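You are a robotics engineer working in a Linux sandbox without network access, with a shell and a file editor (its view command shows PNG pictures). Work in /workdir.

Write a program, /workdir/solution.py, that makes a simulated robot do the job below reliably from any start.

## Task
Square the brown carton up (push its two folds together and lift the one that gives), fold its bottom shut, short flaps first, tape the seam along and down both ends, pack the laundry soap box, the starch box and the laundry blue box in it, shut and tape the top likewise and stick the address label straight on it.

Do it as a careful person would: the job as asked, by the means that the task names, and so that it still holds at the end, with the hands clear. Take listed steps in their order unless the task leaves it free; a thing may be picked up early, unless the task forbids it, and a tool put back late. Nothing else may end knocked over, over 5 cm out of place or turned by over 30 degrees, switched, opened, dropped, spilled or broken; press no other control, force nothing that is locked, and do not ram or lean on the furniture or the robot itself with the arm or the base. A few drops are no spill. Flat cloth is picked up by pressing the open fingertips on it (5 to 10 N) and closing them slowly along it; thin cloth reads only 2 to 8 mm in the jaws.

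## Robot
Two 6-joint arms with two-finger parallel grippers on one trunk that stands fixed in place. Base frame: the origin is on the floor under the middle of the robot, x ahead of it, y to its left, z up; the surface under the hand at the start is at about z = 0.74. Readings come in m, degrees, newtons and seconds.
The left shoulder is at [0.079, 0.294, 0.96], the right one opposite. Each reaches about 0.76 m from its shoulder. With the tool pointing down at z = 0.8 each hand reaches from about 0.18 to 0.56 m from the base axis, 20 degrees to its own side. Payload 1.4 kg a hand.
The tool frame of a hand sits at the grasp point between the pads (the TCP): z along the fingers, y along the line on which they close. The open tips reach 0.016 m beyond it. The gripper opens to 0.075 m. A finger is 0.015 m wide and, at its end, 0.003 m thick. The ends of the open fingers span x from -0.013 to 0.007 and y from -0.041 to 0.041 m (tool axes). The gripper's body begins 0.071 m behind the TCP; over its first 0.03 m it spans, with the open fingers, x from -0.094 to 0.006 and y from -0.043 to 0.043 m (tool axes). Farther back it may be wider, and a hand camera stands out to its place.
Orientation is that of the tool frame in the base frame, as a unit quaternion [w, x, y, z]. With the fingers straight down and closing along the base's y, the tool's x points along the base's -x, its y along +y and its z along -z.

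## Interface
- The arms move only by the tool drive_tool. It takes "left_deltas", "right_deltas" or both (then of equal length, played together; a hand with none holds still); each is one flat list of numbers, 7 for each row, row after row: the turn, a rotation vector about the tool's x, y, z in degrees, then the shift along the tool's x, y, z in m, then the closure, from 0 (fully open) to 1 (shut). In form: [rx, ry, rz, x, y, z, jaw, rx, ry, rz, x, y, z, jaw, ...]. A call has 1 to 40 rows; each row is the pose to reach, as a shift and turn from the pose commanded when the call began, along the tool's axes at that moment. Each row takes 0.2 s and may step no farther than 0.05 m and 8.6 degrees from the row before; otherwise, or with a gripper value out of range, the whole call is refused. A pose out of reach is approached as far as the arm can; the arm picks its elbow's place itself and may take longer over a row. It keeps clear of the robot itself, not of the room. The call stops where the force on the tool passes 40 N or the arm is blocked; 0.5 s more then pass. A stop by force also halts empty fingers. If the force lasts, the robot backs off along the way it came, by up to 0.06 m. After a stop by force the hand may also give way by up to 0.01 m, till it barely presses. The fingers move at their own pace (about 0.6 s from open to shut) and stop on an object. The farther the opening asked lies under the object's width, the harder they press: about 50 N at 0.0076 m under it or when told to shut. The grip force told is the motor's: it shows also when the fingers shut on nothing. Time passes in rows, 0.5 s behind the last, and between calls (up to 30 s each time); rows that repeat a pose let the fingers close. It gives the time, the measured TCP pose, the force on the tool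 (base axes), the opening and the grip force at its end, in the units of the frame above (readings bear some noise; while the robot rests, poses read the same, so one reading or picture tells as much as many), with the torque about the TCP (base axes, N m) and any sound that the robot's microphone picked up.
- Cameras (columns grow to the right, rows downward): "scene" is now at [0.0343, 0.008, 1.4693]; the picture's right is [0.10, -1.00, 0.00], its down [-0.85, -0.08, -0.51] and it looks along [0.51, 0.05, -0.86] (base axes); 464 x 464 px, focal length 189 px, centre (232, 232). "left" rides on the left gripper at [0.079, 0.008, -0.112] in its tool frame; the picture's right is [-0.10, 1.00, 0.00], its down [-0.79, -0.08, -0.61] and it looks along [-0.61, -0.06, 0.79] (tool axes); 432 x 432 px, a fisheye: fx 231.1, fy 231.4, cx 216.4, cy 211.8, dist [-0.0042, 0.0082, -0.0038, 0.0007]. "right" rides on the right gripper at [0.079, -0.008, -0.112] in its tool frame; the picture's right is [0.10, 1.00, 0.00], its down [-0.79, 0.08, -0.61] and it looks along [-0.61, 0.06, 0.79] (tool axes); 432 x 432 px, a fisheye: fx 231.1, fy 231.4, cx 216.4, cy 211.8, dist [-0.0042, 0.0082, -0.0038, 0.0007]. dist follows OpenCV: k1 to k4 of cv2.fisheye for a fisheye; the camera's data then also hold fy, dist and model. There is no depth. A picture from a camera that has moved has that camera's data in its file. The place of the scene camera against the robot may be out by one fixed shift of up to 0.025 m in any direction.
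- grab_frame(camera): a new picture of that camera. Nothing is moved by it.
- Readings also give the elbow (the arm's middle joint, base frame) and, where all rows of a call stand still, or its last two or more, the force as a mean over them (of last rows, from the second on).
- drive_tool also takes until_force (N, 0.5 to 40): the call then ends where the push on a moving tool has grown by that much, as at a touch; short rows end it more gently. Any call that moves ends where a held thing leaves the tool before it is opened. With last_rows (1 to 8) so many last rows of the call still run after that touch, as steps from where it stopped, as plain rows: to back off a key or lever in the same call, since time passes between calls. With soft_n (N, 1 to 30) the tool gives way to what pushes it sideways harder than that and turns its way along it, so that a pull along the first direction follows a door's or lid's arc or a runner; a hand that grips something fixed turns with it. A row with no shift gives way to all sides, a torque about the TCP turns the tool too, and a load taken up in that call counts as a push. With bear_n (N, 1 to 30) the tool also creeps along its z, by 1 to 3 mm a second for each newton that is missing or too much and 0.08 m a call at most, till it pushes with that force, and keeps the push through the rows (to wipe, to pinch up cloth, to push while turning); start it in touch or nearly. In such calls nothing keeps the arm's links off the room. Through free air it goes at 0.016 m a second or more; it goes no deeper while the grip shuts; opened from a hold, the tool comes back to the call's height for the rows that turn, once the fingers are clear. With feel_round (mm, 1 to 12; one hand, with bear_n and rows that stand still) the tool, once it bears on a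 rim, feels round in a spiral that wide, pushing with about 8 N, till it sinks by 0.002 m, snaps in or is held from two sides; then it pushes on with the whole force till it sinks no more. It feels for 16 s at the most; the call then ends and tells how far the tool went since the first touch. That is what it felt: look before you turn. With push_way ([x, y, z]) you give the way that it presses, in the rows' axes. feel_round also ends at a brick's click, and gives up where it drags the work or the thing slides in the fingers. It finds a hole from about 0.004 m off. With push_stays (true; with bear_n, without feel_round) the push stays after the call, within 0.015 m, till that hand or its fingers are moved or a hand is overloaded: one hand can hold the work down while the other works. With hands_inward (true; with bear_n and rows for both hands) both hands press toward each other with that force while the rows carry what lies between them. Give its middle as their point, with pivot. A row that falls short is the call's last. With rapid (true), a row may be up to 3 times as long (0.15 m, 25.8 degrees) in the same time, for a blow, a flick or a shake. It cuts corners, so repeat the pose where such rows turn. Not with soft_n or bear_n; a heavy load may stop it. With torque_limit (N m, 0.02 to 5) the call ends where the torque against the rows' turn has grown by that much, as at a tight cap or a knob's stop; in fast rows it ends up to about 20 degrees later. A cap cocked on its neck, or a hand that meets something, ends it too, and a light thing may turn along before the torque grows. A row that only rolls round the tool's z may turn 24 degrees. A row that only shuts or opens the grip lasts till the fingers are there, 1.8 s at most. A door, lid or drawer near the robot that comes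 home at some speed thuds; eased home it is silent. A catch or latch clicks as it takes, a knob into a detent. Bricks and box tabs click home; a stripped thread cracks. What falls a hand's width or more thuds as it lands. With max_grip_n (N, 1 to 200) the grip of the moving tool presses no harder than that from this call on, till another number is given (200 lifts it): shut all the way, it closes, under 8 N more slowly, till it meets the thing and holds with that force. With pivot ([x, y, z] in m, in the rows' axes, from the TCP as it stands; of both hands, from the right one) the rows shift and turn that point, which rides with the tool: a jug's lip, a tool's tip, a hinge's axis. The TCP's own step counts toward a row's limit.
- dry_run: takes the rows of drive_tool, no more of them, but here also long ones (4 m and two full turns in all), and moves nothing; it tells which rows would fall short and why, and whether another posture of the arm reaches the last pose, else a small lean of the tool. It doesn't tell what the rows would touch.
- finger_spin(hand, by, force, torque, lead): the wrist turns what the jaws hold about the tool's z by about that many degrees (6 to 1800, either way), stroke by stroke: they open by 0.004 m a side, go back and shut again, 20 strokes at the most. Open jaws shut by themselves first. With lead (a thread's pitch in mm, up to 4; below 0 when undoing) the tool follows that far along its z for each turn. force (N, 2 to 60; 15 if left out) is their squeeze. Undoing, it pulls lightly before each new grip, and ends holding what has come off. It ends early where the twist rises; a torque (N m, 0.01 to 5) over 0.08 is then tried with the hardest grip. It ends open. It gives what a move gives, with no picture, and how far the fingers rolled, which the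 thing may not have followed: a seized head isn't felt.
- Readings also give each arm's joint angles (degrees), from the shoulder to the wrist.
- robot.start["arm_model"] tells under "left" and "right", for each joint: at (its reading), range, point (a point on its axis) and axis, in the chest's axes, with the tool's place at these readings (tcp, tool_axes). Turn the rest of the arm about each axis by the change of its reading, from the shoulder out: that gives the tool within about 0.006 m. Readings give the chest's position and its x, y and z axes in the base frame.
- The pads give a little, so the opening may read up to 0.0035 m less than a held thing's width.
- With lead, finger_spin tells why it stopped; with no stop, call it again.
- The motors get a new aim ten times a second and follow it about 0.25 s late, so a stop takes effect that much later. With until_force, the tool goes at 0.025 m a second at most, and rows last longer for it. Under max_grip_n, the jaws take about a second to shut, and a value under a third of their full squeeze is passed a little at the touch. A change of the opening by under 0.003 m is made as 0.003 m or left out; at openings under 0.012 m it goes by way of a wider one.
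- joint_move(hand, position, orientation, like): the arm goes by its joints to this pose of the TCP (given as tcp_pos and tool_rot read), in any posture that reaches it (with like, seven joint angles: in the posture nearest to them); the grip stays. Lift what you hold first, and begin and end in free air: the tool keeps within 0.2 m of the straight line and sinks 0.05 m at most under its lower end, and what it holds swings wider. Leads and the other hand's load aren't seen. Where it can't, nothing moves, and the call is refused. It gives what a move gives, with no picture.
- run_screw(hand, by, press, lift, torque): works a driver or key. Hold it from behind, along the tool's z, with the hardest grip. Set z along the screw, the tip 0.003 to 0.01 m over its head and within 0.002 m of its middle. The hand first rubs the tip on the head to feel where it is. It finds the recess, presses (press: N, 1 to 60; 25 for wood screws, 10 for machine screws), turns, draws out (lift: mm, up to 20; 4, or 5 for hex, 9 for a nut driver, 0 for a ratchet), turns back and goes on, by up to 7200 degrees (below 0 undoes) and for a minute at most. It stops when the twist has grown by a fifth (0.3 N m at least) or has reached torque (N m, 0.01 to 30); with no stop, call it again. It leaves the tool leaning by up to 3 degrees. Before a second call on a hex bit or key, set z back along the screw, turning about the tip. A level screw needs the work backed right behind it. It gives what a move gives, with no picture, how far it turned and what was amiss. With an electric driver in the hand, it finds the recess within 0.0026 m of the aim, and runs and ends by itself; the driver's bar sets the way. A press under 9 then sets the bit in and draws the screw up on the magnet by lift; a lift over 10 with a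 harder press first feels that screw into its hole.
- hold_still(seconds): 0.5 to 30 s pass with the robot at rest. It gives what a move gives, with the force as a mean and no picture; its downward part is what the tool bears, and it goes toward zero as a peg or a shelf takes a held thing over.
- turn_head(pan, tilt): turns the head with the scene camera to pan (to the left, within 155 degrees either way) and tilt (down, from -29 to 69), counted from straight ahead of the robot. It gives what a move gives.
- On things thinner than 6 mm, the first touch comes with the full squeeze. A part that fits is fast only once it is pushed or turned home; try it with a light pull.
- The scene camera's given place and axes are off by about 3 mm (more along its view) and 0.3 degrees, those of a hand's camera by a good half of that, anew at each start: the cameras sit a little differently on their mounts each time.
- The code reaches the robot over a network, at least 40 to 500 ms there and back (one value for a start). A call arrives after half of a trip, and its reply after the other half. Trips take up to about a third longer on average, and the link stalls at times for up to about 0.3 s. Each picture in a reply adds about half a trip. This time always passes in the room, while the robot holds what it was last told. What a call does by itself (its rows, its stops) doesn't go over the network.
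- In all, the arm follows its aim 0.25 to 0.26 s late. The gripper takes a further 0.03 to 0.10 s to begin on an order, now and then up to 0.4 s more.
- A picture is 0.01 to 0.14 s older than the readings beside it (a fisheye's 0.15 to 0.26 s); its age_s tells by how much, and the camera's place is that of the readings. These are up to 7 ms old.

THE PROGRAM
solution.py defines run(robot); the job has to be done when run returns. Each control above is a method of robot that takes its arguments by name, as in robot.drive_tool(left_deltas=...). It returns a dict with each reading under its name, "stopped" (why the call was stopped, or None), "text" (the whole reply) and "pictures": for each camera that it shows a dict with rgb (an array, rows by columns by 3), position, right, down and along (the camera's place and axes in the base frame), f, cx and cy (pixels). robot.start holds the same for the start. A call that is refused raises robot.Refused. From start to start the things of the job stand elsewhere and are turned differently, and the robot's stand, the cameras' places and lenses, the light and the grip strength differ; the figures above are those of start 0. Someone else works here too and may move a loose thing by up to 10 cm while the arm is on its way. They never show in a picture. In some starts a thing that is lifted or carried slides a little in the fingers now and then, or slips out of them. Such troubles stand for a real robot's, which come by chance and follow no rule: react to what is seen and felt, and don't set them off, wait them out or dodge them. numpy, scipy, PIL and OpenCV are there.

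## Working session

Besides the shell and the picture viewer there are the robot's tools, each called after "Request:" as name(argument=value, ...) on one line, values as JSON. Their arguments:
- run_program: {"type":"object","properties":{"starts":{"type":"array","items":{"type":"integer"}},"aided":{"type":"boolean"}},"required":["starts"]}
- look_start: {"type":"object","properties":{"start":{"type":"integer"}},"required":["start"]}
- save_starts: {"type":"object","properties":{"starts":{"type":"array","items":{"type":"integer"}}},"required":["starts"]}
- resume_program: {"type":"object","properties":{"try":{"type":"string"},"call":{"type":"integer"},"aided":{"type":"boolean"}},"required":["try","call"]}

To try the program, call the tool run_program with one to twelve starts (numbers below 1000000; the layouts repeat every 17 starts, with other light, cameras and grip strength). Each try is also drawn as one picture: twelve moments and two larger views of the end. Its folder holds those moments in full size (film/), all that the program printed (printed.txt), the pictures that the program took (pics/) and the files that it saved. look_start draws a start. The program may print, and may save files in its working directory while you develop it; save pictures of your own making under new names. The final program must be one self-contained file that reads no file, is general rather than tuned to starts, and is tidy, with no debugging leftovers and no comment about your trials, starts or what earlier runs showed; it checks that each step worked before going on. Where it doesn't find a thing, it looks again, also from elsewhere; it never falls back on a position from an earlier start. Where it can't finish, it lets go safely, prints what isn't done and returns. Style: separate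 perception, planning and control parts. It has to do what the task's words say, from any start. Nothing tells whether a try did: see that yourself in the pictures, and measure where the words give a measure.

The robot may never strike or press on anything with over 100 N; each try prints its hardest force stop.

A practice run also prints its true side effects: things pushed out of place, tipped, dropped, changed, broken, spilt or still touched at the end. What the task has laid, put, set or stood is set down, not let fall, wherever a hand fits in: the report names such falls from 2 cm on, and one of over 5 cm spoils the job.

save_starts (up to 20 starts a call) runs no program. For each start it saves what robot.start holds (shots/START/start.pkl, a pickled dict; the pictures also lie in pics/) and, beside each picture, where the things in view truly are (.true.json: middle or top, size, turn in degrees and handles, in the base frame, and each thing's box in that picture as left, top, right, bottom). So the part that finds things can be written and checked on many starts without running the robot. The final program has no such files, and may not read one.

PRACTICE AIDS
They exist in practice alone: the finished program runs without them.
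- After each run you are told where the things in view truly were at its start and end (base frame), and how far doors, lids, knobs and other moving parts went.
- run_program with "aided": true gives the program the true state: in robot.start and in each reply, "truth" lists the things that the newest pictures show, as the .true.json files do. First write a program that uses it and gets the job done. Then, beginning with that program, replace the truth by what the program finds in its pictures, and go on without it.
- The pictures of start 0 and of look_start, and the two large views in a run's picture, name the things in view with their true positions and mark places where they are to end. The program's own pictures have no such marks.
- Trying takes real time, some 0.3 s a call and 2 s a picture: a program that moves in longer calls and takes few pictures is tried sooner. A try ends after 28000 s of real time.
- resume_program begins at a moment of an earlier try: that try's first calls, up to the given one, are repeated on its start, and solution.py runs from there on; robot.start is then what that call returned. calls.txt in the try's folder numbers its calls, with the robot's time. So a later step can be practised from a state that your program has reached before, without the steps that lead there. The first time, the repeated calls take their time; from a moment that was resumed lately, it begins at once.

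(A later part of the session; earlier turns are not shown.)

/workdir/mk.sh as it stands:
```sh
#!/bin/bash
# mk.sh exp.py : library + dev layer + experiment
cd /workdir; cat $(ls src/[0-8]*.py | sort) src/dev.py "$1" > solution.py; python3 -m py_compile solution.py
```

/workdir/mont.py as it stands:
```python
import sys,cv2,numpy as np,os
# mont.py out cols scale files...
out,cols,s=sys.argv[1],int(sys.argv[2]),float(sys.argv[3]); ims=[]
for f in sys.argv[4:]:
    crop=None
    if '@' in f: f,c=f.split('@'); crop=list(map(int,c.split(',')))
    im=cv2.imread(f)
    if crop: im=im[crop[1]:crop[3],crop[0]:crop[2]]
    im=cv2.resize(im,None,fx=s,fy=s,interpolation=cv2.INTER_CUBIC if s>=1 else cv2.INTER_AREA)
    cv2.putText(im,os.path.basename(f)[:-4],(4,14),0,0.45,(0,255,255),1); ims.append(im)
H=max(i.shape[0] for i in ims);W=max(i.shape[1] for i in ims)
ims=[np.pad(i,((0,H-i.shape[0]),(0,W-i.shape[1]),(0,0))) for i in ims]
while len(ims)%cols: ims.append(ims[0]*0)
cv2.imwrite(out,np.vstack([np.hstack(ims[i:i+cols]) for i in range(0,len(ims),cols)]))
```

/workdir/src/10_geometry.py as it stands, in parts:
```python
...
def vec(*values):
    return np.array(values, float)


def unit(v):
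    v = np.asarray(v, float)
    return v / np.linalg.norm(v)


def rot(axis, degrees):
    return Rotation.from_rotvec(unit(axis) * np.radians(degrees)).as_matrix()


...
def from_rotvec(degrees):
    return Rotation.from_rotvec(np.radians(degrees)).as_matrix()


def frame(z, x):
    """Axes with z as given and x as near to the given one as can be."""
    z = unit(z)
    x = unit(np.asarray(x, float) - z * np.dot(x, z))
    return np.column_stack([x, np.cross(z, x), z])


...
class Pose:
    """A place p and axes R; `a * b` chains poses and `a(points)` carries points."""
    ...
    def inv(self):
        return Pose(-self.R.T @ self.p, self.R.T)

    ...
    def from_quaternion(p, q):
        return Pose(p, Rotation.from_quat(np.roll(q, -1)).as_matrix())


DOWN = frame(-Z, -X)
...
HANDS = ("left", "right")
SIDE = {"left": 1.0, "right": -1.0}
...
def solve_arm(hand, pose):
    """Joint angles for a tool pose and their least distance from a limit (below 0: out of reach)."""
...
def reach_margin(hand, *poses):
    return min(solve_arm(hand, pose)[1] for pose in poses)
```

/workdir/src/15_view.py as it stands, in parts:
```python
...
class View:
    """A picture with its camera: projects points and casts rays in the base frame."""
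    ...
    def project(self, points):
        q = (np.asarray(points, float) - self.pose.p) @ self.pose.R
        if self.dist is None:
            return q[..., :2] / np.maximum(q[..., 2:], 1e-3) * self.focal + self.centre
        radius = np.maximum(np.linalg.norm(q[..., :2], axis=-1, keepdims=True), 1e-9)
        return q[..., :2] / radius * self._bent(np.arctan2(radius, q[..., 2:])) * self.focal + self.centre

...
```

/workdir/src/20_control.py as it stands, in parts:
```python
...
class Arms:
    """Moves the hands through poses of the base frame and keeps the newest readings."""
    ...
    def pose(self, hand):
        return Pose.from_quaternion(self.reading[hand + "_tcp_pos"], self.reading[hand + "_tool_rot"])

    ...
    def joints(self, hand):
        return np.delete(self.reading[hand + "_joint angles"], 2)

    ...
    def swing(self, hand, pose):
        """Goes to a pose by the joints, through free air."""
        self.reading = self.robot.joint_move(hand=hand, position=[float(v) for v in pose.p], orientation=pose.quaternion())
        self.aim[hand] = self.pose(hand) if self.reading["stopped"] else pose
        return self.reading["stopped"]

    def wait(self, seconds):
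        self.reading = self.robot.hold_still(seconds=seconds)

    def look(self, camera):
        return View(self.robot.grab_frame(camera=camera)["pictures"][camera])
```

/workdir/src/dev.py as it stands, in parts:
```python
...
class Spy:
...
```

```bash
cd /workdir; R=runs/005_start0; grep -v grab_frame $R/log.txt | cut -c1-150 | sed -n 20,48p; K=$R/k; python3 mont.py v/a.png 4 0.95 $(ls $K/*.png | head -8)
```

```text
14 joint_move {'hand': 'right', 'position': [0.42941670766564594, -0.35202188387148614, 0.8753160181011209], 'orientation': [0.16561121050749114, -0.0
     right p=[0.429, -0.3516, 0.8755] F=[-2.2, 0.9, 0.5] T=[-0.06, 0.09, 0.01] o=0.0749 g=0.1
15 drive_tool {'left_deltas': 4, 'right_deltas': 4} t=16.4 stop=None
     left p=[0.4183, 0.0365, 0.7768] F=[0.8, -0.2, 0.7] T=[0.02, 0.0, -0.02] o=0.0 g=35.4
     right p=[0.4299, -0.352, 0.7768] F=[-1.3, 0.7, 1.6] T=[-0.02, 0.03, 0.04] o=0.0 g=36.6
16 drive_tool {'left_deltas': 9, 'until_force': 5} t=18.2 stop=stopped in row 6 (left hand): the force on the tool changed by as much as was asked; th
     left p=[0.4171, 0.0358, 0.7625] F=[-0.3, 0.6, 0.4] T=[-0.01, 0.0, -0.02] o=0.0 g=35.8
     !! stopped in row 6 (left hand): the force on the tool changed by as much as was asked; the commanded pose now lies on the row's line, as far alo
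17 drive_tool {'right_deltas': 9, 'until_force': 5} t=20.9 stop=stopped in row 9 (right hand): the force on the tool changed by as much as was asked; 
     right p=[0.4295, -0.3513, 0.7502] F=[1.7, -1.8, 0.1] T=[0.02, 0.05, 0.01] o=0.0 g=36.5
     !! stopped in row 9 (right hand): the force on the tool changed by as much as was asked; the commanded pose now lies on the row's line, as far al
21 drive_tool {'left_deltas': 4, 'right_deltas': 4} t=23.5 stop=None
     left p=[0.4184, 0.0207, 0.7653] F=[-1.7, 1.2, 1.2] T=[0.0, -0.03, -0.04] o=0.0 g=35.9
     right p=[0.4302, -0.3393, 0.7506] F=[2.4, -3.6, 1.0] T=[-0.01, 0.0, 0.03] o=0.0 g=36.4
# bbf=0 btf=0 bw=178 fbf=0 ftf=0 lbf=0 ltf=0 lw=2 rbf=-0 rw=2
22 drive_tool {'left_deltas': 2, 'right_deltas': 2} t=24.7 stop=None
     left p=[0.4183, 0.018, 0.7645] F=[-0.5, 0.3, 0.0] T=[-0.02, 0.01, -0.03] o=0.0 g=36.0
     right p=[0.4303, -0.3354, 0.7503] F=[1.4, -4.9, 1.1] T=[0.0, 0.02, 0.05] o=0.0 g=36.4
# bbf=0 btf=0 bw=178 fbf=0 ftf=0 lbf=0 ltf=0 lw=2 rbf=-0 rw=2
24 drive_tool {'right_deltas': 5} t=26.8 stop=None
     right p=[0.4296, -0.3318, 0.7725] F=[0.0, -0.9, -1.5] T=[0.01, -0.07, 0.05] o=0.0 g=36.9
# bbf=0 btf=0 bw=178 fbf=0 ftf=0 lbf=0 ltf=0 lw=2 rbf=-0 rw=2
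26 drive_tool {'right_deltas': 5} t=28.9 stop=None
     right p=[0.4301, -0.3148, 0.8163] F=[0.6, -1.0, -0.9] T=[0.02, -0.06, 0.03] o=0.0 g=36.3
# bbf=0 btf=0 bw=178 fbf=0 ftf=0 lbf=0 ltf=0 lw=2 rbf=-0 rw=2
28 drive_tool {'right_deltas': 10} t=32.0 stop=None
     right p=[0.4296, -0.2636, 0.8659] F=[1.6, -0.3, -0.8] T=[0.08, -0.05, 0.04] o=0.0 g=36.6
# bbf=0 btf=0 bw=178 fbf=0 ftf=0 lbf=0 ltf=0 lw=2 rbf=-0 rw=2
30 drive_tool {'right_deltas': 10} t=35.1 stop=None
```

View /workdir/v/a.png

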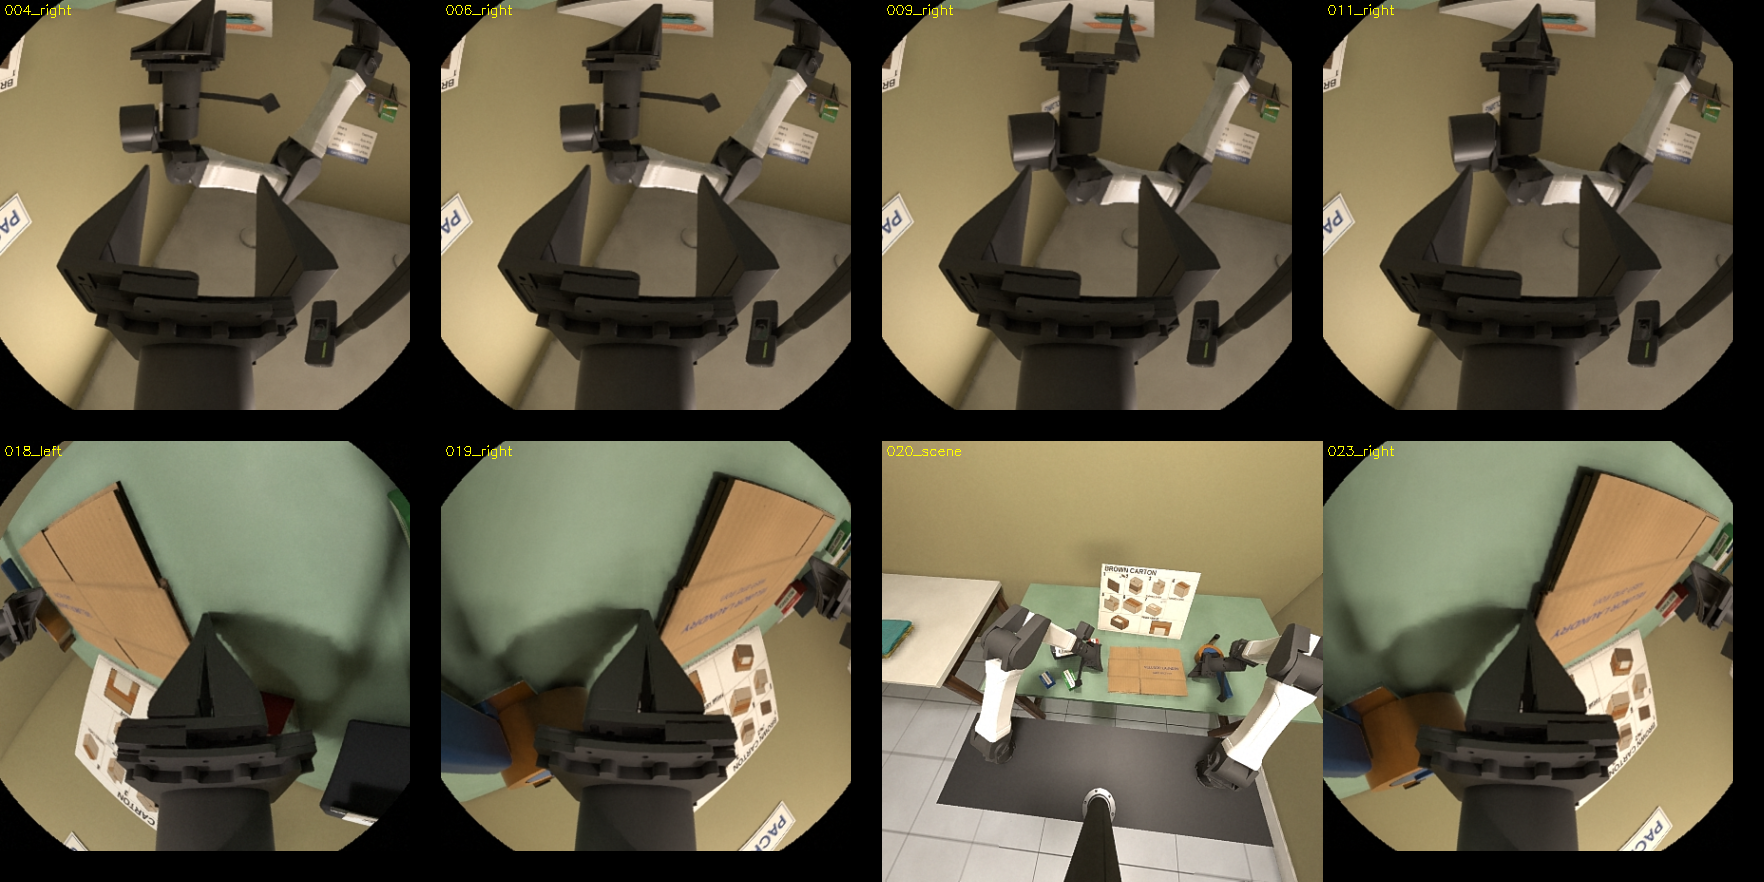

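```bash
cd /workdir; cat > exp/e4.py <<'E'
def run(robot):
    S=Spy(robot); A=Arms(S)
    park={h:Pose([0.2,0.45*SIDE[h],1.02],DOWN) for h in HANDS}
    for h in HANDS: A.swing(h,park[h])
    A.look('scene')
    t=S.truth['brown carton back wall']; c=np.array(t['centre'])+0.07*Y
    rng=np.random.default_rng(1)
    for h in HANDS:
        n=0
        while n<22:
            eye=c+vec(rng.uniform(-0.3,0.1),rng.uniform(-0.25,0.25)+0.08*SIDE[h],rng.uniform(0.2,0.36))
            d=unit(c-eye)
            R=rot(d,rng.uniform(0,360))@frame(d,X+0.3*Y+.1*Z)@rot(Y,rng.uniform(0,20))
            P=Pose(eye-R@vec(0.079,0.008*SIDE[h],-0.112),R)
            pts=P([[0,0,0.02],[-0.1,0.05,-0.07],[-0.1,-0.05,-0.07],[0.1,0,-0.11]])
            if reach_margin(h,P)<6 or pts[:,2].min()<0.88 or pts[:,0].max()>0.6 or P.p[1]*SIDE[h]<-0.25: continue
            try: A.swing(h,P)
            except S.Refused as e: continue
            A.wait(0.5); A.look(h); n+=1
        A.swing(h,park[h])
    for pan,tilt in [(0,50),(-20,55),(20,55),(0,65)]:
        S.turn_head(pan=pan,tilt=tilt); A.wait(0.5); A.look('scene')
E
./mk.sh exp/e4.py
```

```text
(no output)
```

Request:
run_program(starts=[0,12,9], aided=true)

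```text
start 0: the program ran to its end; ended at 163 s after 150 calls; force stops 0; side effects: none; picture: runs/006_start0/film.png
truly, at the start (base frame, m): brown carton middle [0.445, -0.088, 0.742], turned -88.0 degrees; laundry soap box middle [0.358, 0.17, 0.755], turned -145.0 degrees; brown carton inside top [0.403, -0.09, 0.813], turned -88.0 degrees; starch box middle [0.535, 0.088, 0.758], turned -168.0 degrees; laundry blue box middle [0.346, 0.267, 0.757], turned 44.0 degrees; address label middle [0.499, 0.217, 0.815], turned -71.0 degrees; brown carton left bottom flap middle [0.364, -0.061, 0.748], turned to 0.0 degrees (shut 90.0, open 0.0); label feeder middle [0.523, 0.225, 0.777], turned -71.0 degrees; brown carton front bottom flap middle [0.361, -0.092, 0.742], turned to 0.0 degrees (shut 90.0, open 0.0); brown carton left wall middle [0.444, -0.058, 0.748], turned to 2.0 degrees (shut 90.0, open 0.0); brown carton back bottom flap middle [0.366, -0.231, 0.751], turned to 0.0 degrees (shut 90.0, open 0.0); brown carton back wall middle [0.45, -0.228, 0.751], turned to 178.0 degrees (shut 90.0, open 0.0); brown carton left top flap middle [0.524, -0.055, 0.748], turned to 0.0 degrees (shut 90.0, open 0.0); brown carton front top flap middle [0.529, -0.085, 0.742], turned to 0.0 degrees (shut 90.0, open 0.0); brown carton back top flap middle [0.534, -0.225, 0.751], turned to 0.0 degrees (shut 90.0, open 0.0)
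truly, at the end (base frame, m): brown carton middle [0.445, -0.088, 0.742], turned -88.0 degrees; laundry soap box middle [0.358, 0.17, 0.755], turned -145.0 degrees; brown carton inside top [0.403, -0.09, 0.813], turned -88.0 degrees; starch box middle [0.535, 0.088, 0.758], turned -168.0 degrees; laundry blue box middle [0.346, 0.267, 0.757], turned 44.0 degrees; address label middle [0.499, 0.217, 0.815], turned -71.0 degrees; brown carton back bottom flap middle [0.366, -0.231, 0.751], turned to 0.0 degrees (shut 90.0, open 0.0); blue tape gun middle [0.489, -0.453, 0.769], turned 5.0 degrees; brown carton back wall middle [0.45, -0.228, 0.751], turned to 178.0 degrees (shut 90.0, open 0.0)
truly, parts that move: brown carton left bottom flap turns from 90 (shut) to 0 (open) degrees: 0 at the start, 0 to 0 on the way, 0 at the end; brown carton front bottom flap turns from 90 (shut) to 0 (open) degrees: 0 at the start, 0 to 0 on the way, 0 at the end; brown carton left wall turns from 90 (shut) to 0 (open) degrees: 2 at the start, 2 to 2 on the way, 2 at the end; brown carton back bottom flap turns from 90 (shut) to 0 (open) degrees: 0 at the start, 0 to 0 on the way, 0 at the end; brown carton back wall turns from 90 (shut) to 0 (open) degrees: 178 at the start, 178 to 178 on the way, 178 at the end; brown carton left top flap turns from 90 (shut) to 0 (open) degrees: 0 at the start, 0 to 0 on the way, 0 at the end; brown carton front top flap turns from 90 (shut) to 0 (open) degrees: 0 at the start, 0 to 0 on the way, 0 at the end; brown carton back top flap turns from 90 (shut) to 0 (open) degrees: 0 at the start, 0 to 0 on the way, 0 at the end

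start 12: the program ran to its end; ended at 154 s after 149 calls; force stops 0; side effects: none; picture: runs/006_start12/film.png
truly, at the start (base frame, m): brown carton middle [0.47, -0.18, 0.742], turned -90.0 degrees; laundry soap box middle [0.326, 0.03, 0.755], turned -90.0 degrees; brown carton inside top [0.428, -0.18, 0.813], turned -90.0 degrees; starch box middle [0.353, 0.202, 0.758], turned 81.0 degrees; laundry blue box middle [0.465, 0.214, 0.757], turned -158.0 degrees; address label middle [0.58, 0.06, 0.815], turned -90.0 degrees; brown carton left bottom flap middle [0.39, -0.15, 0.748], turned to 0.0 degrees (shut 90.0, open 0.0); brown carton front bottom flap middle [0.386, -0.18, 0.742], turned to 0.0 degrees (shut 90.0, open 0.0); brown carton left wall middle [0.47, -0.15, 0.748], turned to 2.0 degrees (shut 90.0, open 0.0); brown carton back bottom flap middle [0.386, -0.32, 0.751], turned to 0.0 degrees (shut 90.0, open 0.0); brown carton back wall middle [0.47, -0.32, 0.751], turned to 178.0 degrees (shut 90.0, open 0.0); brown carton left top flap middle [0.55, -0.15, 0.748], turned to 0.0 degrees (shut 90.0, open 0.0); brown carton front top flap middle [0.554, -0.18, 0.742], turned to 0.0 degrees (shut 90.0, open 0.0); brown carton back top flap middle [0.554, -0.32, 0.751], turned to 0.0 degrees (shut 90.0, open 0.0); label feeder middle [0.606, 0.06, 0.777], turned -90.0 degrees; blue tape gun middle [0.488, -0.553, 0.769], turned 5.0 degrees
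truly, at the end (base frame, m): brown carton middle [0.47, -0.18, 0.742], turned -90.0 degrees; laundry soap box middle [0.326, 0.03, 0.755], turned -90.0 degrees; brown carton inside top [0.428, -0.18, 0.813], turned -90.0 degrees; starch box middle [0.353, 0.202, 0.758], turned 81.0 degrees; laundry blue box middle [0.465, 0.214, 0.757], turned -158.0 degrees; address label middle [0.58, 0.06, 0.815], turned -90.0 degrees; brown carton back bottom flap middle [0.386, -0.32, 0.751], turned to 0.0 degrees (shut 90.0, open 0.0); brown carton back wall middle [0.47, -0.32, 0.751], turned to 178.0 degrees (shut 90.0, open 0.0); blue tape gun middle [0.488, -0.553, 0.769], turned 5.0 degrees; brown carton front bottom flap middle [0.386, -0.18, 0.742], turned to 0.0 degrees (shut 90.0, open 0.0)
truly, parts that move: brown carton left bottom flap turns from 90 (shut) to 0 (open) degrees: 0 at the start, 0 to 0 on the way, 0 at the end; brown carton front bottom flap turns from 90 (shut) to 0 (open) degrees: 0 at the start, 0 to 0 on the way, 0 at the end; brown carton left wall turns from 90 (shut) to 0 (open) degrees: 2 at the start, 2 to 2 on the way, 2 at the end; brown carton back bottom flap turns from 90 (shut) to 0 (open) degrees: 0 at the start, 0 to 0 on the way, 0 at the end; brown carton back wall turns from 90 (shut) to 0 (open) degrees: 178 at the start, 178 to 178 on the way, 178 at the end; brown carton left top flap turns from 90 (shut) to 0 (open) degrees: 0 at the start, 0 to 0 on the way, 0 at the end; brown carton front top flap turns from 90 (shut) to 0 (open) degrees: 0 at the start, 0 to 0 on the way, 0 at the end; brown carton back top flap turns from 90 (shut) to 0 (open) degrees: 0 at the start, 0 to 0 on the way, 0 at the end

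start 9: the program ran to its end; ended at 137 s after 152 calls; force stops 0; side effects: none; picture: runs/006_start9/film.png
truly, at the start (base frame, m): brown carton middle [0.389, -0.046, 0.742], turned -104.0 degrees; laundry soap box middle [0.346, 0.198, 0.755], turned -71.0 degrees; brown carton inside top [0.348, -0.036, 0.813], turned -104.0 degrees; starch box middle [0.322, 0.378, 0.758], turned -30.0 degrees; laundry blue box middle [0.469, 0.107, 0.757], turned -4.0 degrees; address label middle [0.52, 0.222, 0.815], turned -98.0 degrees; brown carton back bottom flap middle [0.275, -0.162, 0.751], turned to 0.0 degrees (shut 90.0, open 0.0); brown carton front bottom flap middle [0.308, -0.026, 0.742], turned to 0.0 degrees (shut 90.0, open 0.0); brown carton left bottom flap middle [0.319, 0.002, 0.748], turned to 0.0 degrees (shut 90.0, open 0.0); brown carton back wall middle [0.356, -0.182, 0.751], turned to 178.0 degrees (shut 90.0, open 0.0); brown carton left wall middle [0.396, -0.017, 0.748], turned to 2.0 degrees (shut 90.0, open 0.0); brown carton left top flap middle [0.474, -0.035, 0.748], turned to 0.0 degrees (shut 90.0, open 0.0); brown carton back top flap middle [0.438, -0.202, 0.751], turned to 0.0 degrees (shut 90.0, open 0.0); brown carton front top flap middle [0.471, -0.066, 0.742], turned to 0.0 degrees (shut 90.0, open 0.0); blue tape gun middle [0.388, -0.403, 0.769], turned 5.0 degrees; leaflet middle [0.682, -0.115, 0.873], turned -95.0 degrees
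truly, at the end (base frame, m): brown carton middle [0.389, -0.046, 0.742], turned -104.0 degrees; laundry soap box middle [0.346, 0.198, 0.755], turned -71.0 degrees; brown carton inside top [0.348, -0.036, 0.813], turned -104.0 degrees; starch box middle [0.322, 0.378, 0.758], turned -30.0 degrees; laundry blue box middle [0.469, 0.107, 0.757], turned -4.0 degrees; address label middle [0.52, 0.222, 0.815], turned -98.0 degrees; blue tape gun middle [0.388, -0.403, 0.769], turned 5.0 degrees; brown carton right bottom flap middle [0.272, -0.193, 0.744], turned to -0.0 degrees (shut 90.0, open 0.0); brown carton back bottom flap middle [0.275, -0.162, 0.751], turned to 0.0 degrees (shut 90.0, open 0.0); brown carton back wall middle [0.356, -0.182, 0.751], turned to 178.0 degrees (shut 90.0, open 0.0); brown carton back top flap middle [0.438, -0.202, 0.751], turned to 0.0 degrees (shut 90.0, open 0.0)
truly, parts that move: brown carton back bottom flap turns from 90 (shut) to 0 (open) degrees: 0 at the start, 0 to 0 on the way, 0 at the end; brown carton front bottom flap turns from 90 (shut) to 0 (open) degrees: 0 at the start, 0 to 0 on the way, 0 at the end; brown carton left bottom flap turns from 90 (shut) to 0 (open) degrees: 0 at the start, 0 to 0 on the way, 0 at the end; brown carton back wall turns from 90 (shut) to 0 (open) degrees: 178 at the start, 178 to 178 on the way, 178 at the end; brown carton left wall turns from 90 (shut) to 0 (open) degrees: 2 at the start, 2 to 2 on the way, 2 at the end; brown carton left top flap turns from 90 (shut) to 0 (open) degrees: 0 at the start, 0 to 0 on the way, 0 at the end; brown carton back top flap turns from 90 (shut) to 0 (open) degrees: 0 at the start, 0 to 0 on the way, 0 at the end; brown carton front top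 flap turns from 90 (shut) to 0 (open) degrees: 0 at the start, 0 to 0 on the way, 0 at the end
```

```bash
cd /workdir; ls runs; ls -la --time-style=full-iso runs/00[678]*/log.txt runs/00[678]*/solution.py
```

```text
002_start12
003_start12
004_start12
005_start0
006_start0
006_start12
006_start9
-rw-r--r-- 1 agent agent 28914 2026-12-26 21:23:29.333738214 +0000 runs/006_start0/log.txt
-rw-r--r-- 1 agent agent 14675 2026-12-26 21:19:45.569744643 +0000 runs/006_start0/solution.py
-rw-r--r-- 1 agent agent 28825 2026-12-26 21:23:20.253737780 +0000 runs/006_start12/log.txt
-rw-r--r-- 1 agent agent 14675 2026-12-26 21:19:47.596582054 +0000 runs/006_start12/solution.py
-rw-r--r-- 1 agent agent 28814 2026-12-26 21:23:08.177737203 +0000 runs/006_start9/log.txt
-rw-r--r-- 1 agent agent 14675 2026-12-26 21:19:46.168057395 +0000 runs/006_start9/solution.py
```

```bash
cd /workdir; cat > lib.py <<'E'
import glob,pickle
for f in sorted(glob.glob('/workdir/src/[0-8]*.py')): exec(open(f).read())
np.set_printoptions(precision=4,suppress=True,linewidth=200)
def load(f):
    d=pickle.load(open(f,'rb')); v=View(d); v.truth={t['name']:t for t in d.get('truth') or []}; v.reading=d.get('reading'); v.name=f; return v
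def rectify(v,origin,ax,ay,w,h,res=0.001):
    gx,gy=np.meshgrid(np.arange(-w/2,w/2,res)+res/2,np.arange(-h/2,h/2,res)+res/2)
    P=origin+gx[...,None]*ax+gy[...,None]*ay
    u=v.project(P).astype(np.float32)
    return cv2.remap(v.rgb,u[...,0],u[...,1],cv2.INTER_CUBIC)
def save(name,rgb): cv2.imwrite('/workdir/v/'+name+'.png',np.ascontiguousarray(rgb[...,::-1]))
def grid(ims,cols):
    H=max(i.shape[0] for i in ims);W=max(i.shape[1] for i in ims)
    ims=[np.pad(i,((0,H-i.shape[0]),(0,W-i.shape[1]),(0,0))) for i in ims]
    while len(ims)%cols: ims.append(ims[0]*0)
    return np.vstack([np.hstack(ims[i:i+cols]) for i in range(0,len(ims),cols)])
E
cat > t1.py <<'E'
from lib import *
fs=sorted(glob.glob('runs/006_start12/k/*_right.pkl'))[:12]
ims=[]
for f in fs:
    v=load(f); im=rectify(v,vec(0.47,-0.25,0.752),-Y,-X,0.46,0.36).copy()
    cv2.rectangle(im,(60,60),(400,300),(255,0,0),1); ims.append(im)
save('a',grid(ims,4))
E
python3 t1.py
```

```text
(no output)
```

View /workdir/v/a.png

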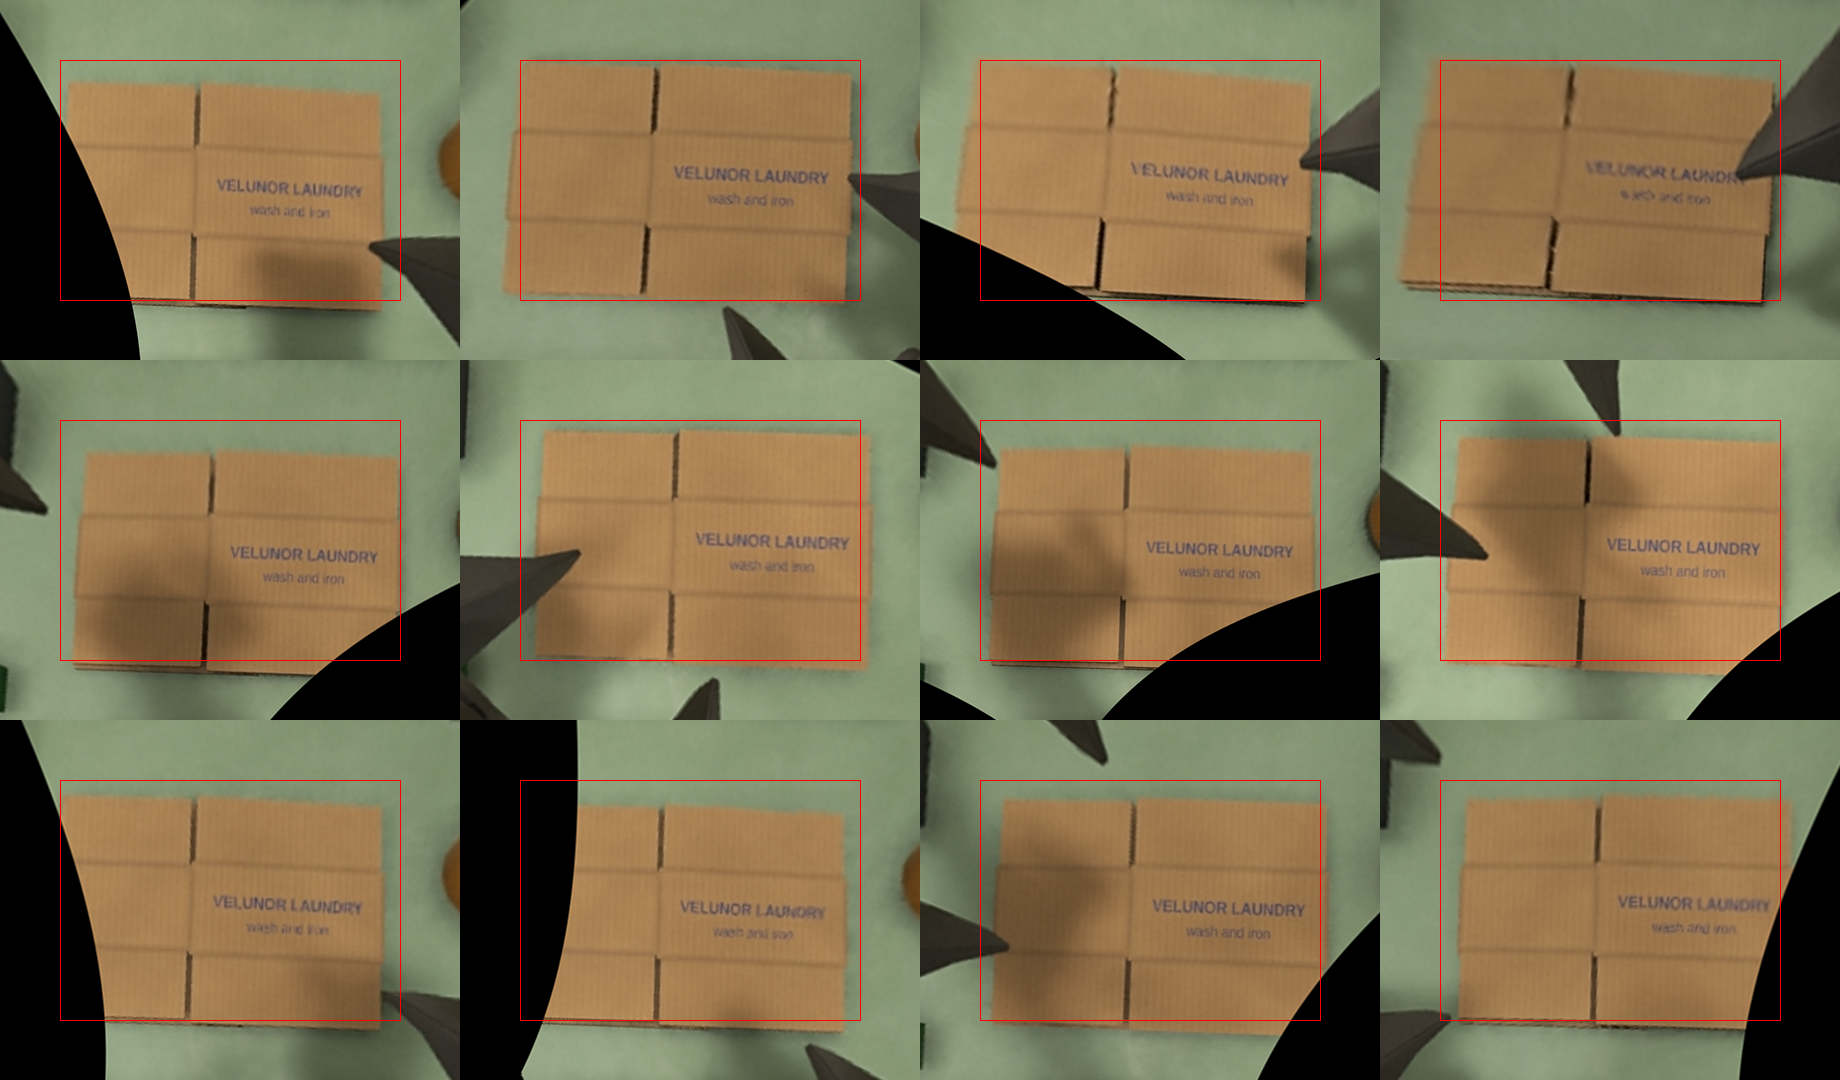

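```bash
cd /workdir; cat > t2.py <<'E'
from lib import *
import sys,copy
from scipy.ndimage import map_coordinates
def outline(dims):
    # carton frame: x along tube(top=+x), y to the left fold; origin front wall centre on table
    fl,fs,yl,yr,inset=dims
    segs=[]
    zl=lambda y: 0.0075+(0.1-y)*0.035
    zb=0.0125
    for s in (1,-1):
        segs+= [((s*fs,0.09,zl(0.09)),(s*fs,-0.03,zl(-0.03)),(s,0,0)),((s*fl,-0.05,zb),(s*fl,-0.23,zb),(s,0,0)),
                ((s*0.055,yl-inset,zl(0.1)),(s*0.108,yl-inset,zl(0.1)),(0,1,0)),((s*0.055,yr+inset,zb),(s*0.112,yr+inset,zb),(0,-1,0))]
    segs+=[((-0.04,yl,zl(0.1)),(0.04,yl,zl(0.1)),(0,1,0)),((-0.04,yr,zb),(0.04,yr,zb),(0,-1,0))]
    P=[];N=[]
    for a,b,n in segs:
        k=int(np.linalg.norm(np.subtract(a,b))/0.008)+1 if False else (20 if abs(a[1]-b[1])>0.1 else 8)
        P+=list(np.linspace(a,b,k)); N+=[n]*k
    return np.array(P),np.array(N,float)
D0=[0.1205,0.1165,0.1,-0.24,0.003]
def moved(v,x):
    w=copy.copy(v); w.pose=Pose(v.pose.p+x[:3],from_rotvec(x[3:6])@v.pose.R); return w
def match(w,P,N,rng):
    u=w.project(P); n=w.project(P+1e-3*N)-u
    t=w.project(P+1e-3*np.cross(N,Z))-u; t/=np.linalg.norm(t,axis=1,keepdims=True); m=np.c_[-t[:,1],t[:,0]]; n=m*np.sign((m*n).sum(1))[:,None]
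    s=np.arange(-rng-4,rng+4.01,0.5); q=u[:,None]+s[None,:,None]*n[:,None]
    rgb=np.stack([map_coordinates(w.rgb[...,c].astype(float),[q[...,1],q[...,0]],order=1) for c in range(3)],-1)
    f=rgb[...,0]-rgb[...,1]
    g=(f[:,:-4]-f[:,4:]); sc=s[2:-2]
    g=np.where(np.abs(sc)<=rng,g,-99)
    i=np.clip(g.argmax(1),3,len(sc)-4); k=np.arange(len(u))
    green=(f[k,np.minimum(i+2+6,len(s)-1)]<-4)
    # refine on red channel
    r=rgb[...,0]; gr=r[:,:-2]-r[:,2:]
    idx=np.clip(i[:,None]+1+np.arange(-3,4),0,gr.shape[1]-1); ww=np.maximum(gr[k[:,None],idx],0)**2+1e-6
    off=(ww*s[1:-1][idx]).sum(1)/ww.sum(1)
    ok=(g.max(1)>10)&(green|(rng<4))&(np.linalg.norm(u-w.centre,axis=1)<245)&(u.min(1)>4)&(u.max(1)<w.rgb.shape[0]-4)
    return ok,u+off[:,None]*n,n
def fit(v,C,dims=D0):
    P,N=outline(dims); P=C(P); N=N@C.R.T; x=np.zeros(6)
    for rng in (30,20,10,5,3,2):
        ok,q,n=match(moved(v,x),P,N,rng)
        res=lambda x: np.r_[((moved(v,x).project(P[ok])-q[ok])*n[ok]).sum(1),x[:3]/0.05,x[3:]/10]
        x=least_squares(res,x,loss='cauchy',f_scale=max(0.4,rng/6),x_scale=[.01]*3+[1]*3).x
    return x,ok,q,n,np.sqrt(np.median(res(x)**2))
def carton_of(run):
    import json
    s=run.split('start')[-1]
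    for c in ('scene','right','left'):
        for t in json.load(open(f'shots/{s}/pics/000_{c}.true.json'))['things']:
            if t['name']=='brown carton back wall': bw=t
            if t['name']=='brown carton inside': ins=t
    R=rot(Z,ins['yaw']+90); return Pose(vec(*bw['centre'][:2],0.74)+R@vec(0,0.14,0),R)
if __name__=='__main__':
    out={}
    for run in ['runs/006_start0','runs/006_start12','runs/006_start9']:
        C=carton_of(run); V=[load(f) for f in sorted(glob.glob(run+'/k/*.pkl')) if 'scene' not in f]
        dims=np.array(D0)
        for it in range(2):
            F=[fit(v,C,dims) for v in V]
            def res(z):
                P,_=outline(np.r_[z[:2],dims[2:4],z[2]]); P=C(P)
                return np.concatenate([((moved(v,z[3+6*i:9+6*i]).project(P[f[1]])-f[2][f[1]])*f[3][f[1]]).sum(1) for i,(v,f) in enumerate(zip(V[::3],F[::3]))])
            z=least_squares(res,np.r_[dims[:2],dims[4],np.concatenate([f[0] for f in F[::3]])],loss='cauchy',f_scale=0.4,x_scale='jac',max_nfev=8).x
            dims[:2]=z[:2]; dims[4]=z[2]; print(dims)
        rows=[]
        for v,f in zip(V,F):
            h='left' if 'left' in v.name else 'right'
            T=Pose.from_quaternion(v.reading[h+'_tcp_pos'],v.reading[h+'_tool_rot']); Tt=moved(v,f[0]).pose*v.pose.inv()*T
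            j=np.delete(v.reading[h+'_joint angles'],2); jt=solve_arm(h,Tt)[0]; j0=solve_arm(h,T)[0]
            rows.append((h,j0,T,Tt,f[1].sum(),f[4],v.pose))
            if 'start12' in run: print(h[0],f[1].sum(),'%.2f'%f[4],np.round(j).astype(int),np.round((Tt.p-T.p)*1000,1),np.round(f[0][3:],1),np.round(jt-j0,1))
        out[run]=[(r[0],r[1],r[2].p,r[2].R,r[3].p,r[3].R,r[4],r[5]) for r in rows]
    pickle.dump(out,open('armerr.pkl','wb'))
E
time python3 t2.py
```

```text
[ 0.119   0.117   0.1    -0.24    0.0031]
[ 0.1193  0.1174  0.1    -0.24    0.0032]
[ 0.119   0.1168  0.1    -0.24    0.0032]
[ 0.1188  0.1171  0.1    -0.24    0.0033]
l 105 0.16 [ 54  10 132 -16  82 -87] [ 1.   4.8 -5.3] [0.3 2.7 1.1] [-0.9  0.1 -0.6  2.  -1.   1.8]
l 92 0.15 [35 31 79 27 71 41] [-1.   3.5 -0.8] [0.2 2.9 1.9] [-0.4  0.4 -1.   2.4 -0.2  2.2]
l 95 0.18 [ 48  51  45  48  69 -43] [-1.8  1.7 -5.2] [1.4 2.6 2.1] [-0.   2.6 -4.6  4.   0.4  2.4]
l 128 0.23 [ 82  17  90  41 123 -39] [ 5.2  7.3 -3.9] [-0.1  2.2  1.2] [-1.5 -0.6  0.6  0.8 -2.   1. ]
l 123 0.19 [ 58  32  64  53 102  99] [ 3.8  5.8 -3.6] [-0.1  2.4  1.7] [-1.1  0.4 -0.4  1.5 -1.5  1.5]
l 128 0.17 [25 36 83 32 52 94] [ 3.1  5.6 -0.4] [0.  3.5 1.9] [-0.9  0.7 -1.3  2.5 -0.8  2. ]
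l 128 0.20 [42 23 75 46 74 -7] [ 0.9  3.4 -2.7] [0.4 3.  1.8] [-0.8  1.5 -2.1  2.6 -0.8  1.9]
l 128 0.29 [ 62   4 122   5  99 -45] [ 3.7  5.9 -4.1] [-0.   2.9  0.9] [-1.8  0.2 -0.8  2.1 -2.4  1.3]
l 128 0.22 [ 70   2 106  28 109 -12] [ 4.8  6.5 -4.8] [-0.1  2.4  0.9] [-2.  -0.1  0.2  0.9 -2.4  0.8]
l 119 0.21 [ 32   2 136 -14  70  59] [ 6.4  4.3 -1.6] [-0.7  3.6  0.7] [-1.9  1.5 -2.1  2.8 -2.4  1.4]
l 127 0.32 [51 45 49 54 95 68] [ 1.6  5.2 -5.2] [-0.3  2.3  1.6] [-0.9  0.2  0.5  0.7 -1.3  1.6]
l 102 0.14 [ 45  15  96  25  67 -55] [-0.   4.8 -4.1] [0.7 3.2 1.7] [-0.7  0.9 -1.5  2.6 -0.6  2. ]
l 110 0.13 [ 66  -5 125  14  96 -92] [ 2.1  4.9 -4.2] [0.3 2.6 1.1] [-1.2  0.2 -0.8  2.  -1.6  1.5]
l 101 0.19 [ 68  38  86  20 106 -93] [ 3.1  7.5 -8.2] [0.1 1.9 2. ] [-0.8  0.4  0.2  0.8 -0.7  2.1]
l 103 0.17 [ 70  -6 116  20 101 -49] [ 3.8  6.  -8. ] [0.1 2.3 0.8] [-1.7 -0.   0.7  0.4 -2.1  1. ]
l 128 0.23 [ 64   7 115   7 102 -12] [ 4.9  6.  -6.2] [-0.1  2.7  0.7] [-1.9  0.3 -0.   1.  -2.5  1.1]
l 107 0.18 [ 75  43  57  57 111 -91] [ 0.7  5.6 -7.8] [0.4 1.3 2.3] [-0.3  0.6 -0.1  1.  -0.4  2.4]
l 124 0.31 [35 31 88 25 61 34] [ 3.2  5.2 -1.3] [0.6 3.5 1.6] [-1.   1.5 -2.5  3.5 -0.9  1.5]
l 128 0.15 [23 36 80 36 50 76] [2.7 4.6 0.7] [0.2 3.5 1.8] [-0.8  0.9 -1.7  2.9 -0.6  2. ]
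l 118 0.25 [41 42 71 34 73 90] [ 1.6  3.9 -3.2] [0.4 2.9 1.9] [-0.6  0.8 -1.2  2.2 -0.7  2. ]
l 112 0.20 [ 60  33  68  45 112  76] [ 5.9 -0.4 -2.4] [0.  3.1 2.2] [-1.   3.1 -5.5  4.9 -1.5  2.6]
l 118 0.17 [31 40 76 35 51 48] [ 2.3  4.3 -1.2] [0.6 3.2 1.6] [-0.8  1.1 -1.6  2.6 -0.5  1.7]
r 96 0.24 [-11 -24 140  29  82  72] [-0.6  9.1 13.7] [-3.  -1.4  0.1] [ 4.5 -2.9 -1.3  2.1  4.7  1.9]
r 128 0.19 [-39  13 112  59  52  94] [-9.  -3.2 -1.3] [-2.1 -3.8  1.6] [-1.8 -2.   3.1 -2.7 -0.6 -4.4]
r 100 0.12 [-42  16 118  40  39   2] [-4.7 -4.3 -2.3] [-2.8 -3.3  1.6] [-1.1 -1.2  1.7 -1.6 -0.6 -4.2]
r 123 0.35 [-44  33  88  82  42 -30] [ -2.9  -4.3 -11.5] [-2.3 -4.2  1.4] [-0.9 -1.   3.2 -3.9 -0.4 -3.8]
r 111 0.19 [ 21  -5 116  44 102 -17] [ 7.1 -1.8 10.1] [ 0.4 -1.6  2.6] [-1.1 -0.9 -1.  -0.4 -1.5 -3.4]
r 124 0.21 [ 40  15 101  63 121 -98] [-5.2  6.7  5.1] [ 1.1 -2.1  2. ] [ 1.6 -2.7  2.6 -2.4  0.5 -0.4]
r 101 0.15 [ 28   9 116  30 114  -3] [ 6.2 -1.5 11.3] [ 0.3 -0.6  2.4] [-1.  -1.2 -1.   0.3 -1.5 -3.2]
r 113 0.18 [ 15  36  67  76  97 -25] [0.8 0.9 1.5] [ 0.5 -3.   2. ] [ 0.4 -3.5  4.9 -4.6  0.3 -1.7]
r 96 0.20 [-22 -18 122  51  74  72] [ 1.7  5.7 15.8] [-3.  -0.8  0.6] [ 3.  -1.3 -2.9  2.2  3.3  1.1]
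r 94 0.26 [ -3 -42 145  42  94 106] [-0.6 12.  17. ] [-2.3 -1.2  0.6] [ 6.7 -0.9 -3.2  3.2  5.4  3.7]
r 113 0.19 [ 27  26  76  74 107 -27] [3.7 6.2 5.3] [ 0.5 -1.6  2. ] [ 0.8 -0.7 -0.2 -1.1  0.2 -1.2]
r 104 0.25 [ 56  12 104  61 128 -24] [-2.1 16.5 -1.8] [-0.2 -1.9  1. ] [ 2.6  2.2 -1.6 -0.3  1.8  2. ]
r 128 0.24 [-19 -13 133  32  60 -12] [ 5.5 -6.3  3.9] [-1.9 -2.9  1.5] [-0.7 -0.6  0.1 -1.6 -0.4 -2.7]
r 110 0.25 [  6 -54 161  26  94  81] [-1.2 11.4 13.7] [-2.3 -2.8 -0.3] [ 9.1 -2.1 -1.5  2.   8.8  4.3]
r 92 0.17 [-28  36  83  77  69 103] [-5.5 -2.3 -0.6] [-1.4 -4.1  2.3] [-0.8 -3.1  4.8 -4.8  0.  -3.4]
r 123 0.26 [ 74  14 121  70 145 -61] [-5.2 14.9 -0.1] [ 0.5 -0.4  0.5] [ 2.   2.6 -3.2  2.  -0.4  2.6]
r 128 0.19 [-70 -11 151  48  36  46] [-5.4 -1.1  4.1] [-3.9 -0.9  1.3] [-1.4 -2.1 -0.7  2.4  0.7 -4.4]
r 101 0.15 [ 53  14  80  79 129  24] [ 6.   4.9 16.4] [1.  0.7 2.1] [-0.7  1.  -5.4  2.  -1.6 -3.3]
r 103 0.20 [-19 -18 138  23  52 -37] [ 4.7 -5.7  6.5] [-2.  -3.1  1.2] [-0.8 -0.8 -0.  -1.2 -0.6 -2.6]
r 114 0.21 [ 64  10 132  37 142 -16] [-0.9  2.9 12.2] [1.  0.3 2.1] [ 0.5 -3.6  0.3  0.6 -0.7 -2.6]
r 93 0.16 [-14 -12 121  38  76  28] [-4.4 -4.6  5.5] [-1.9 -3.1  1.4] [-0.9 -3.2  2.2 -1.8 -0.4 -2.6]
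r 108 0.16 [ 34  11  95  59 118  16] [ 6.2  1.5 10.5] [ 0.8 -0.5  2.4] [-0.5 -0.5 -1.7 -0.1 -1.1 -3.1]
[ 0.1189  0.1174  0.1    -0.24    0.0026]
[ 0.1187  0.1176  0.1    -0.24    0.0025]
real	0m12.494s
user	0m16.196s
sys	0m0.096s
```

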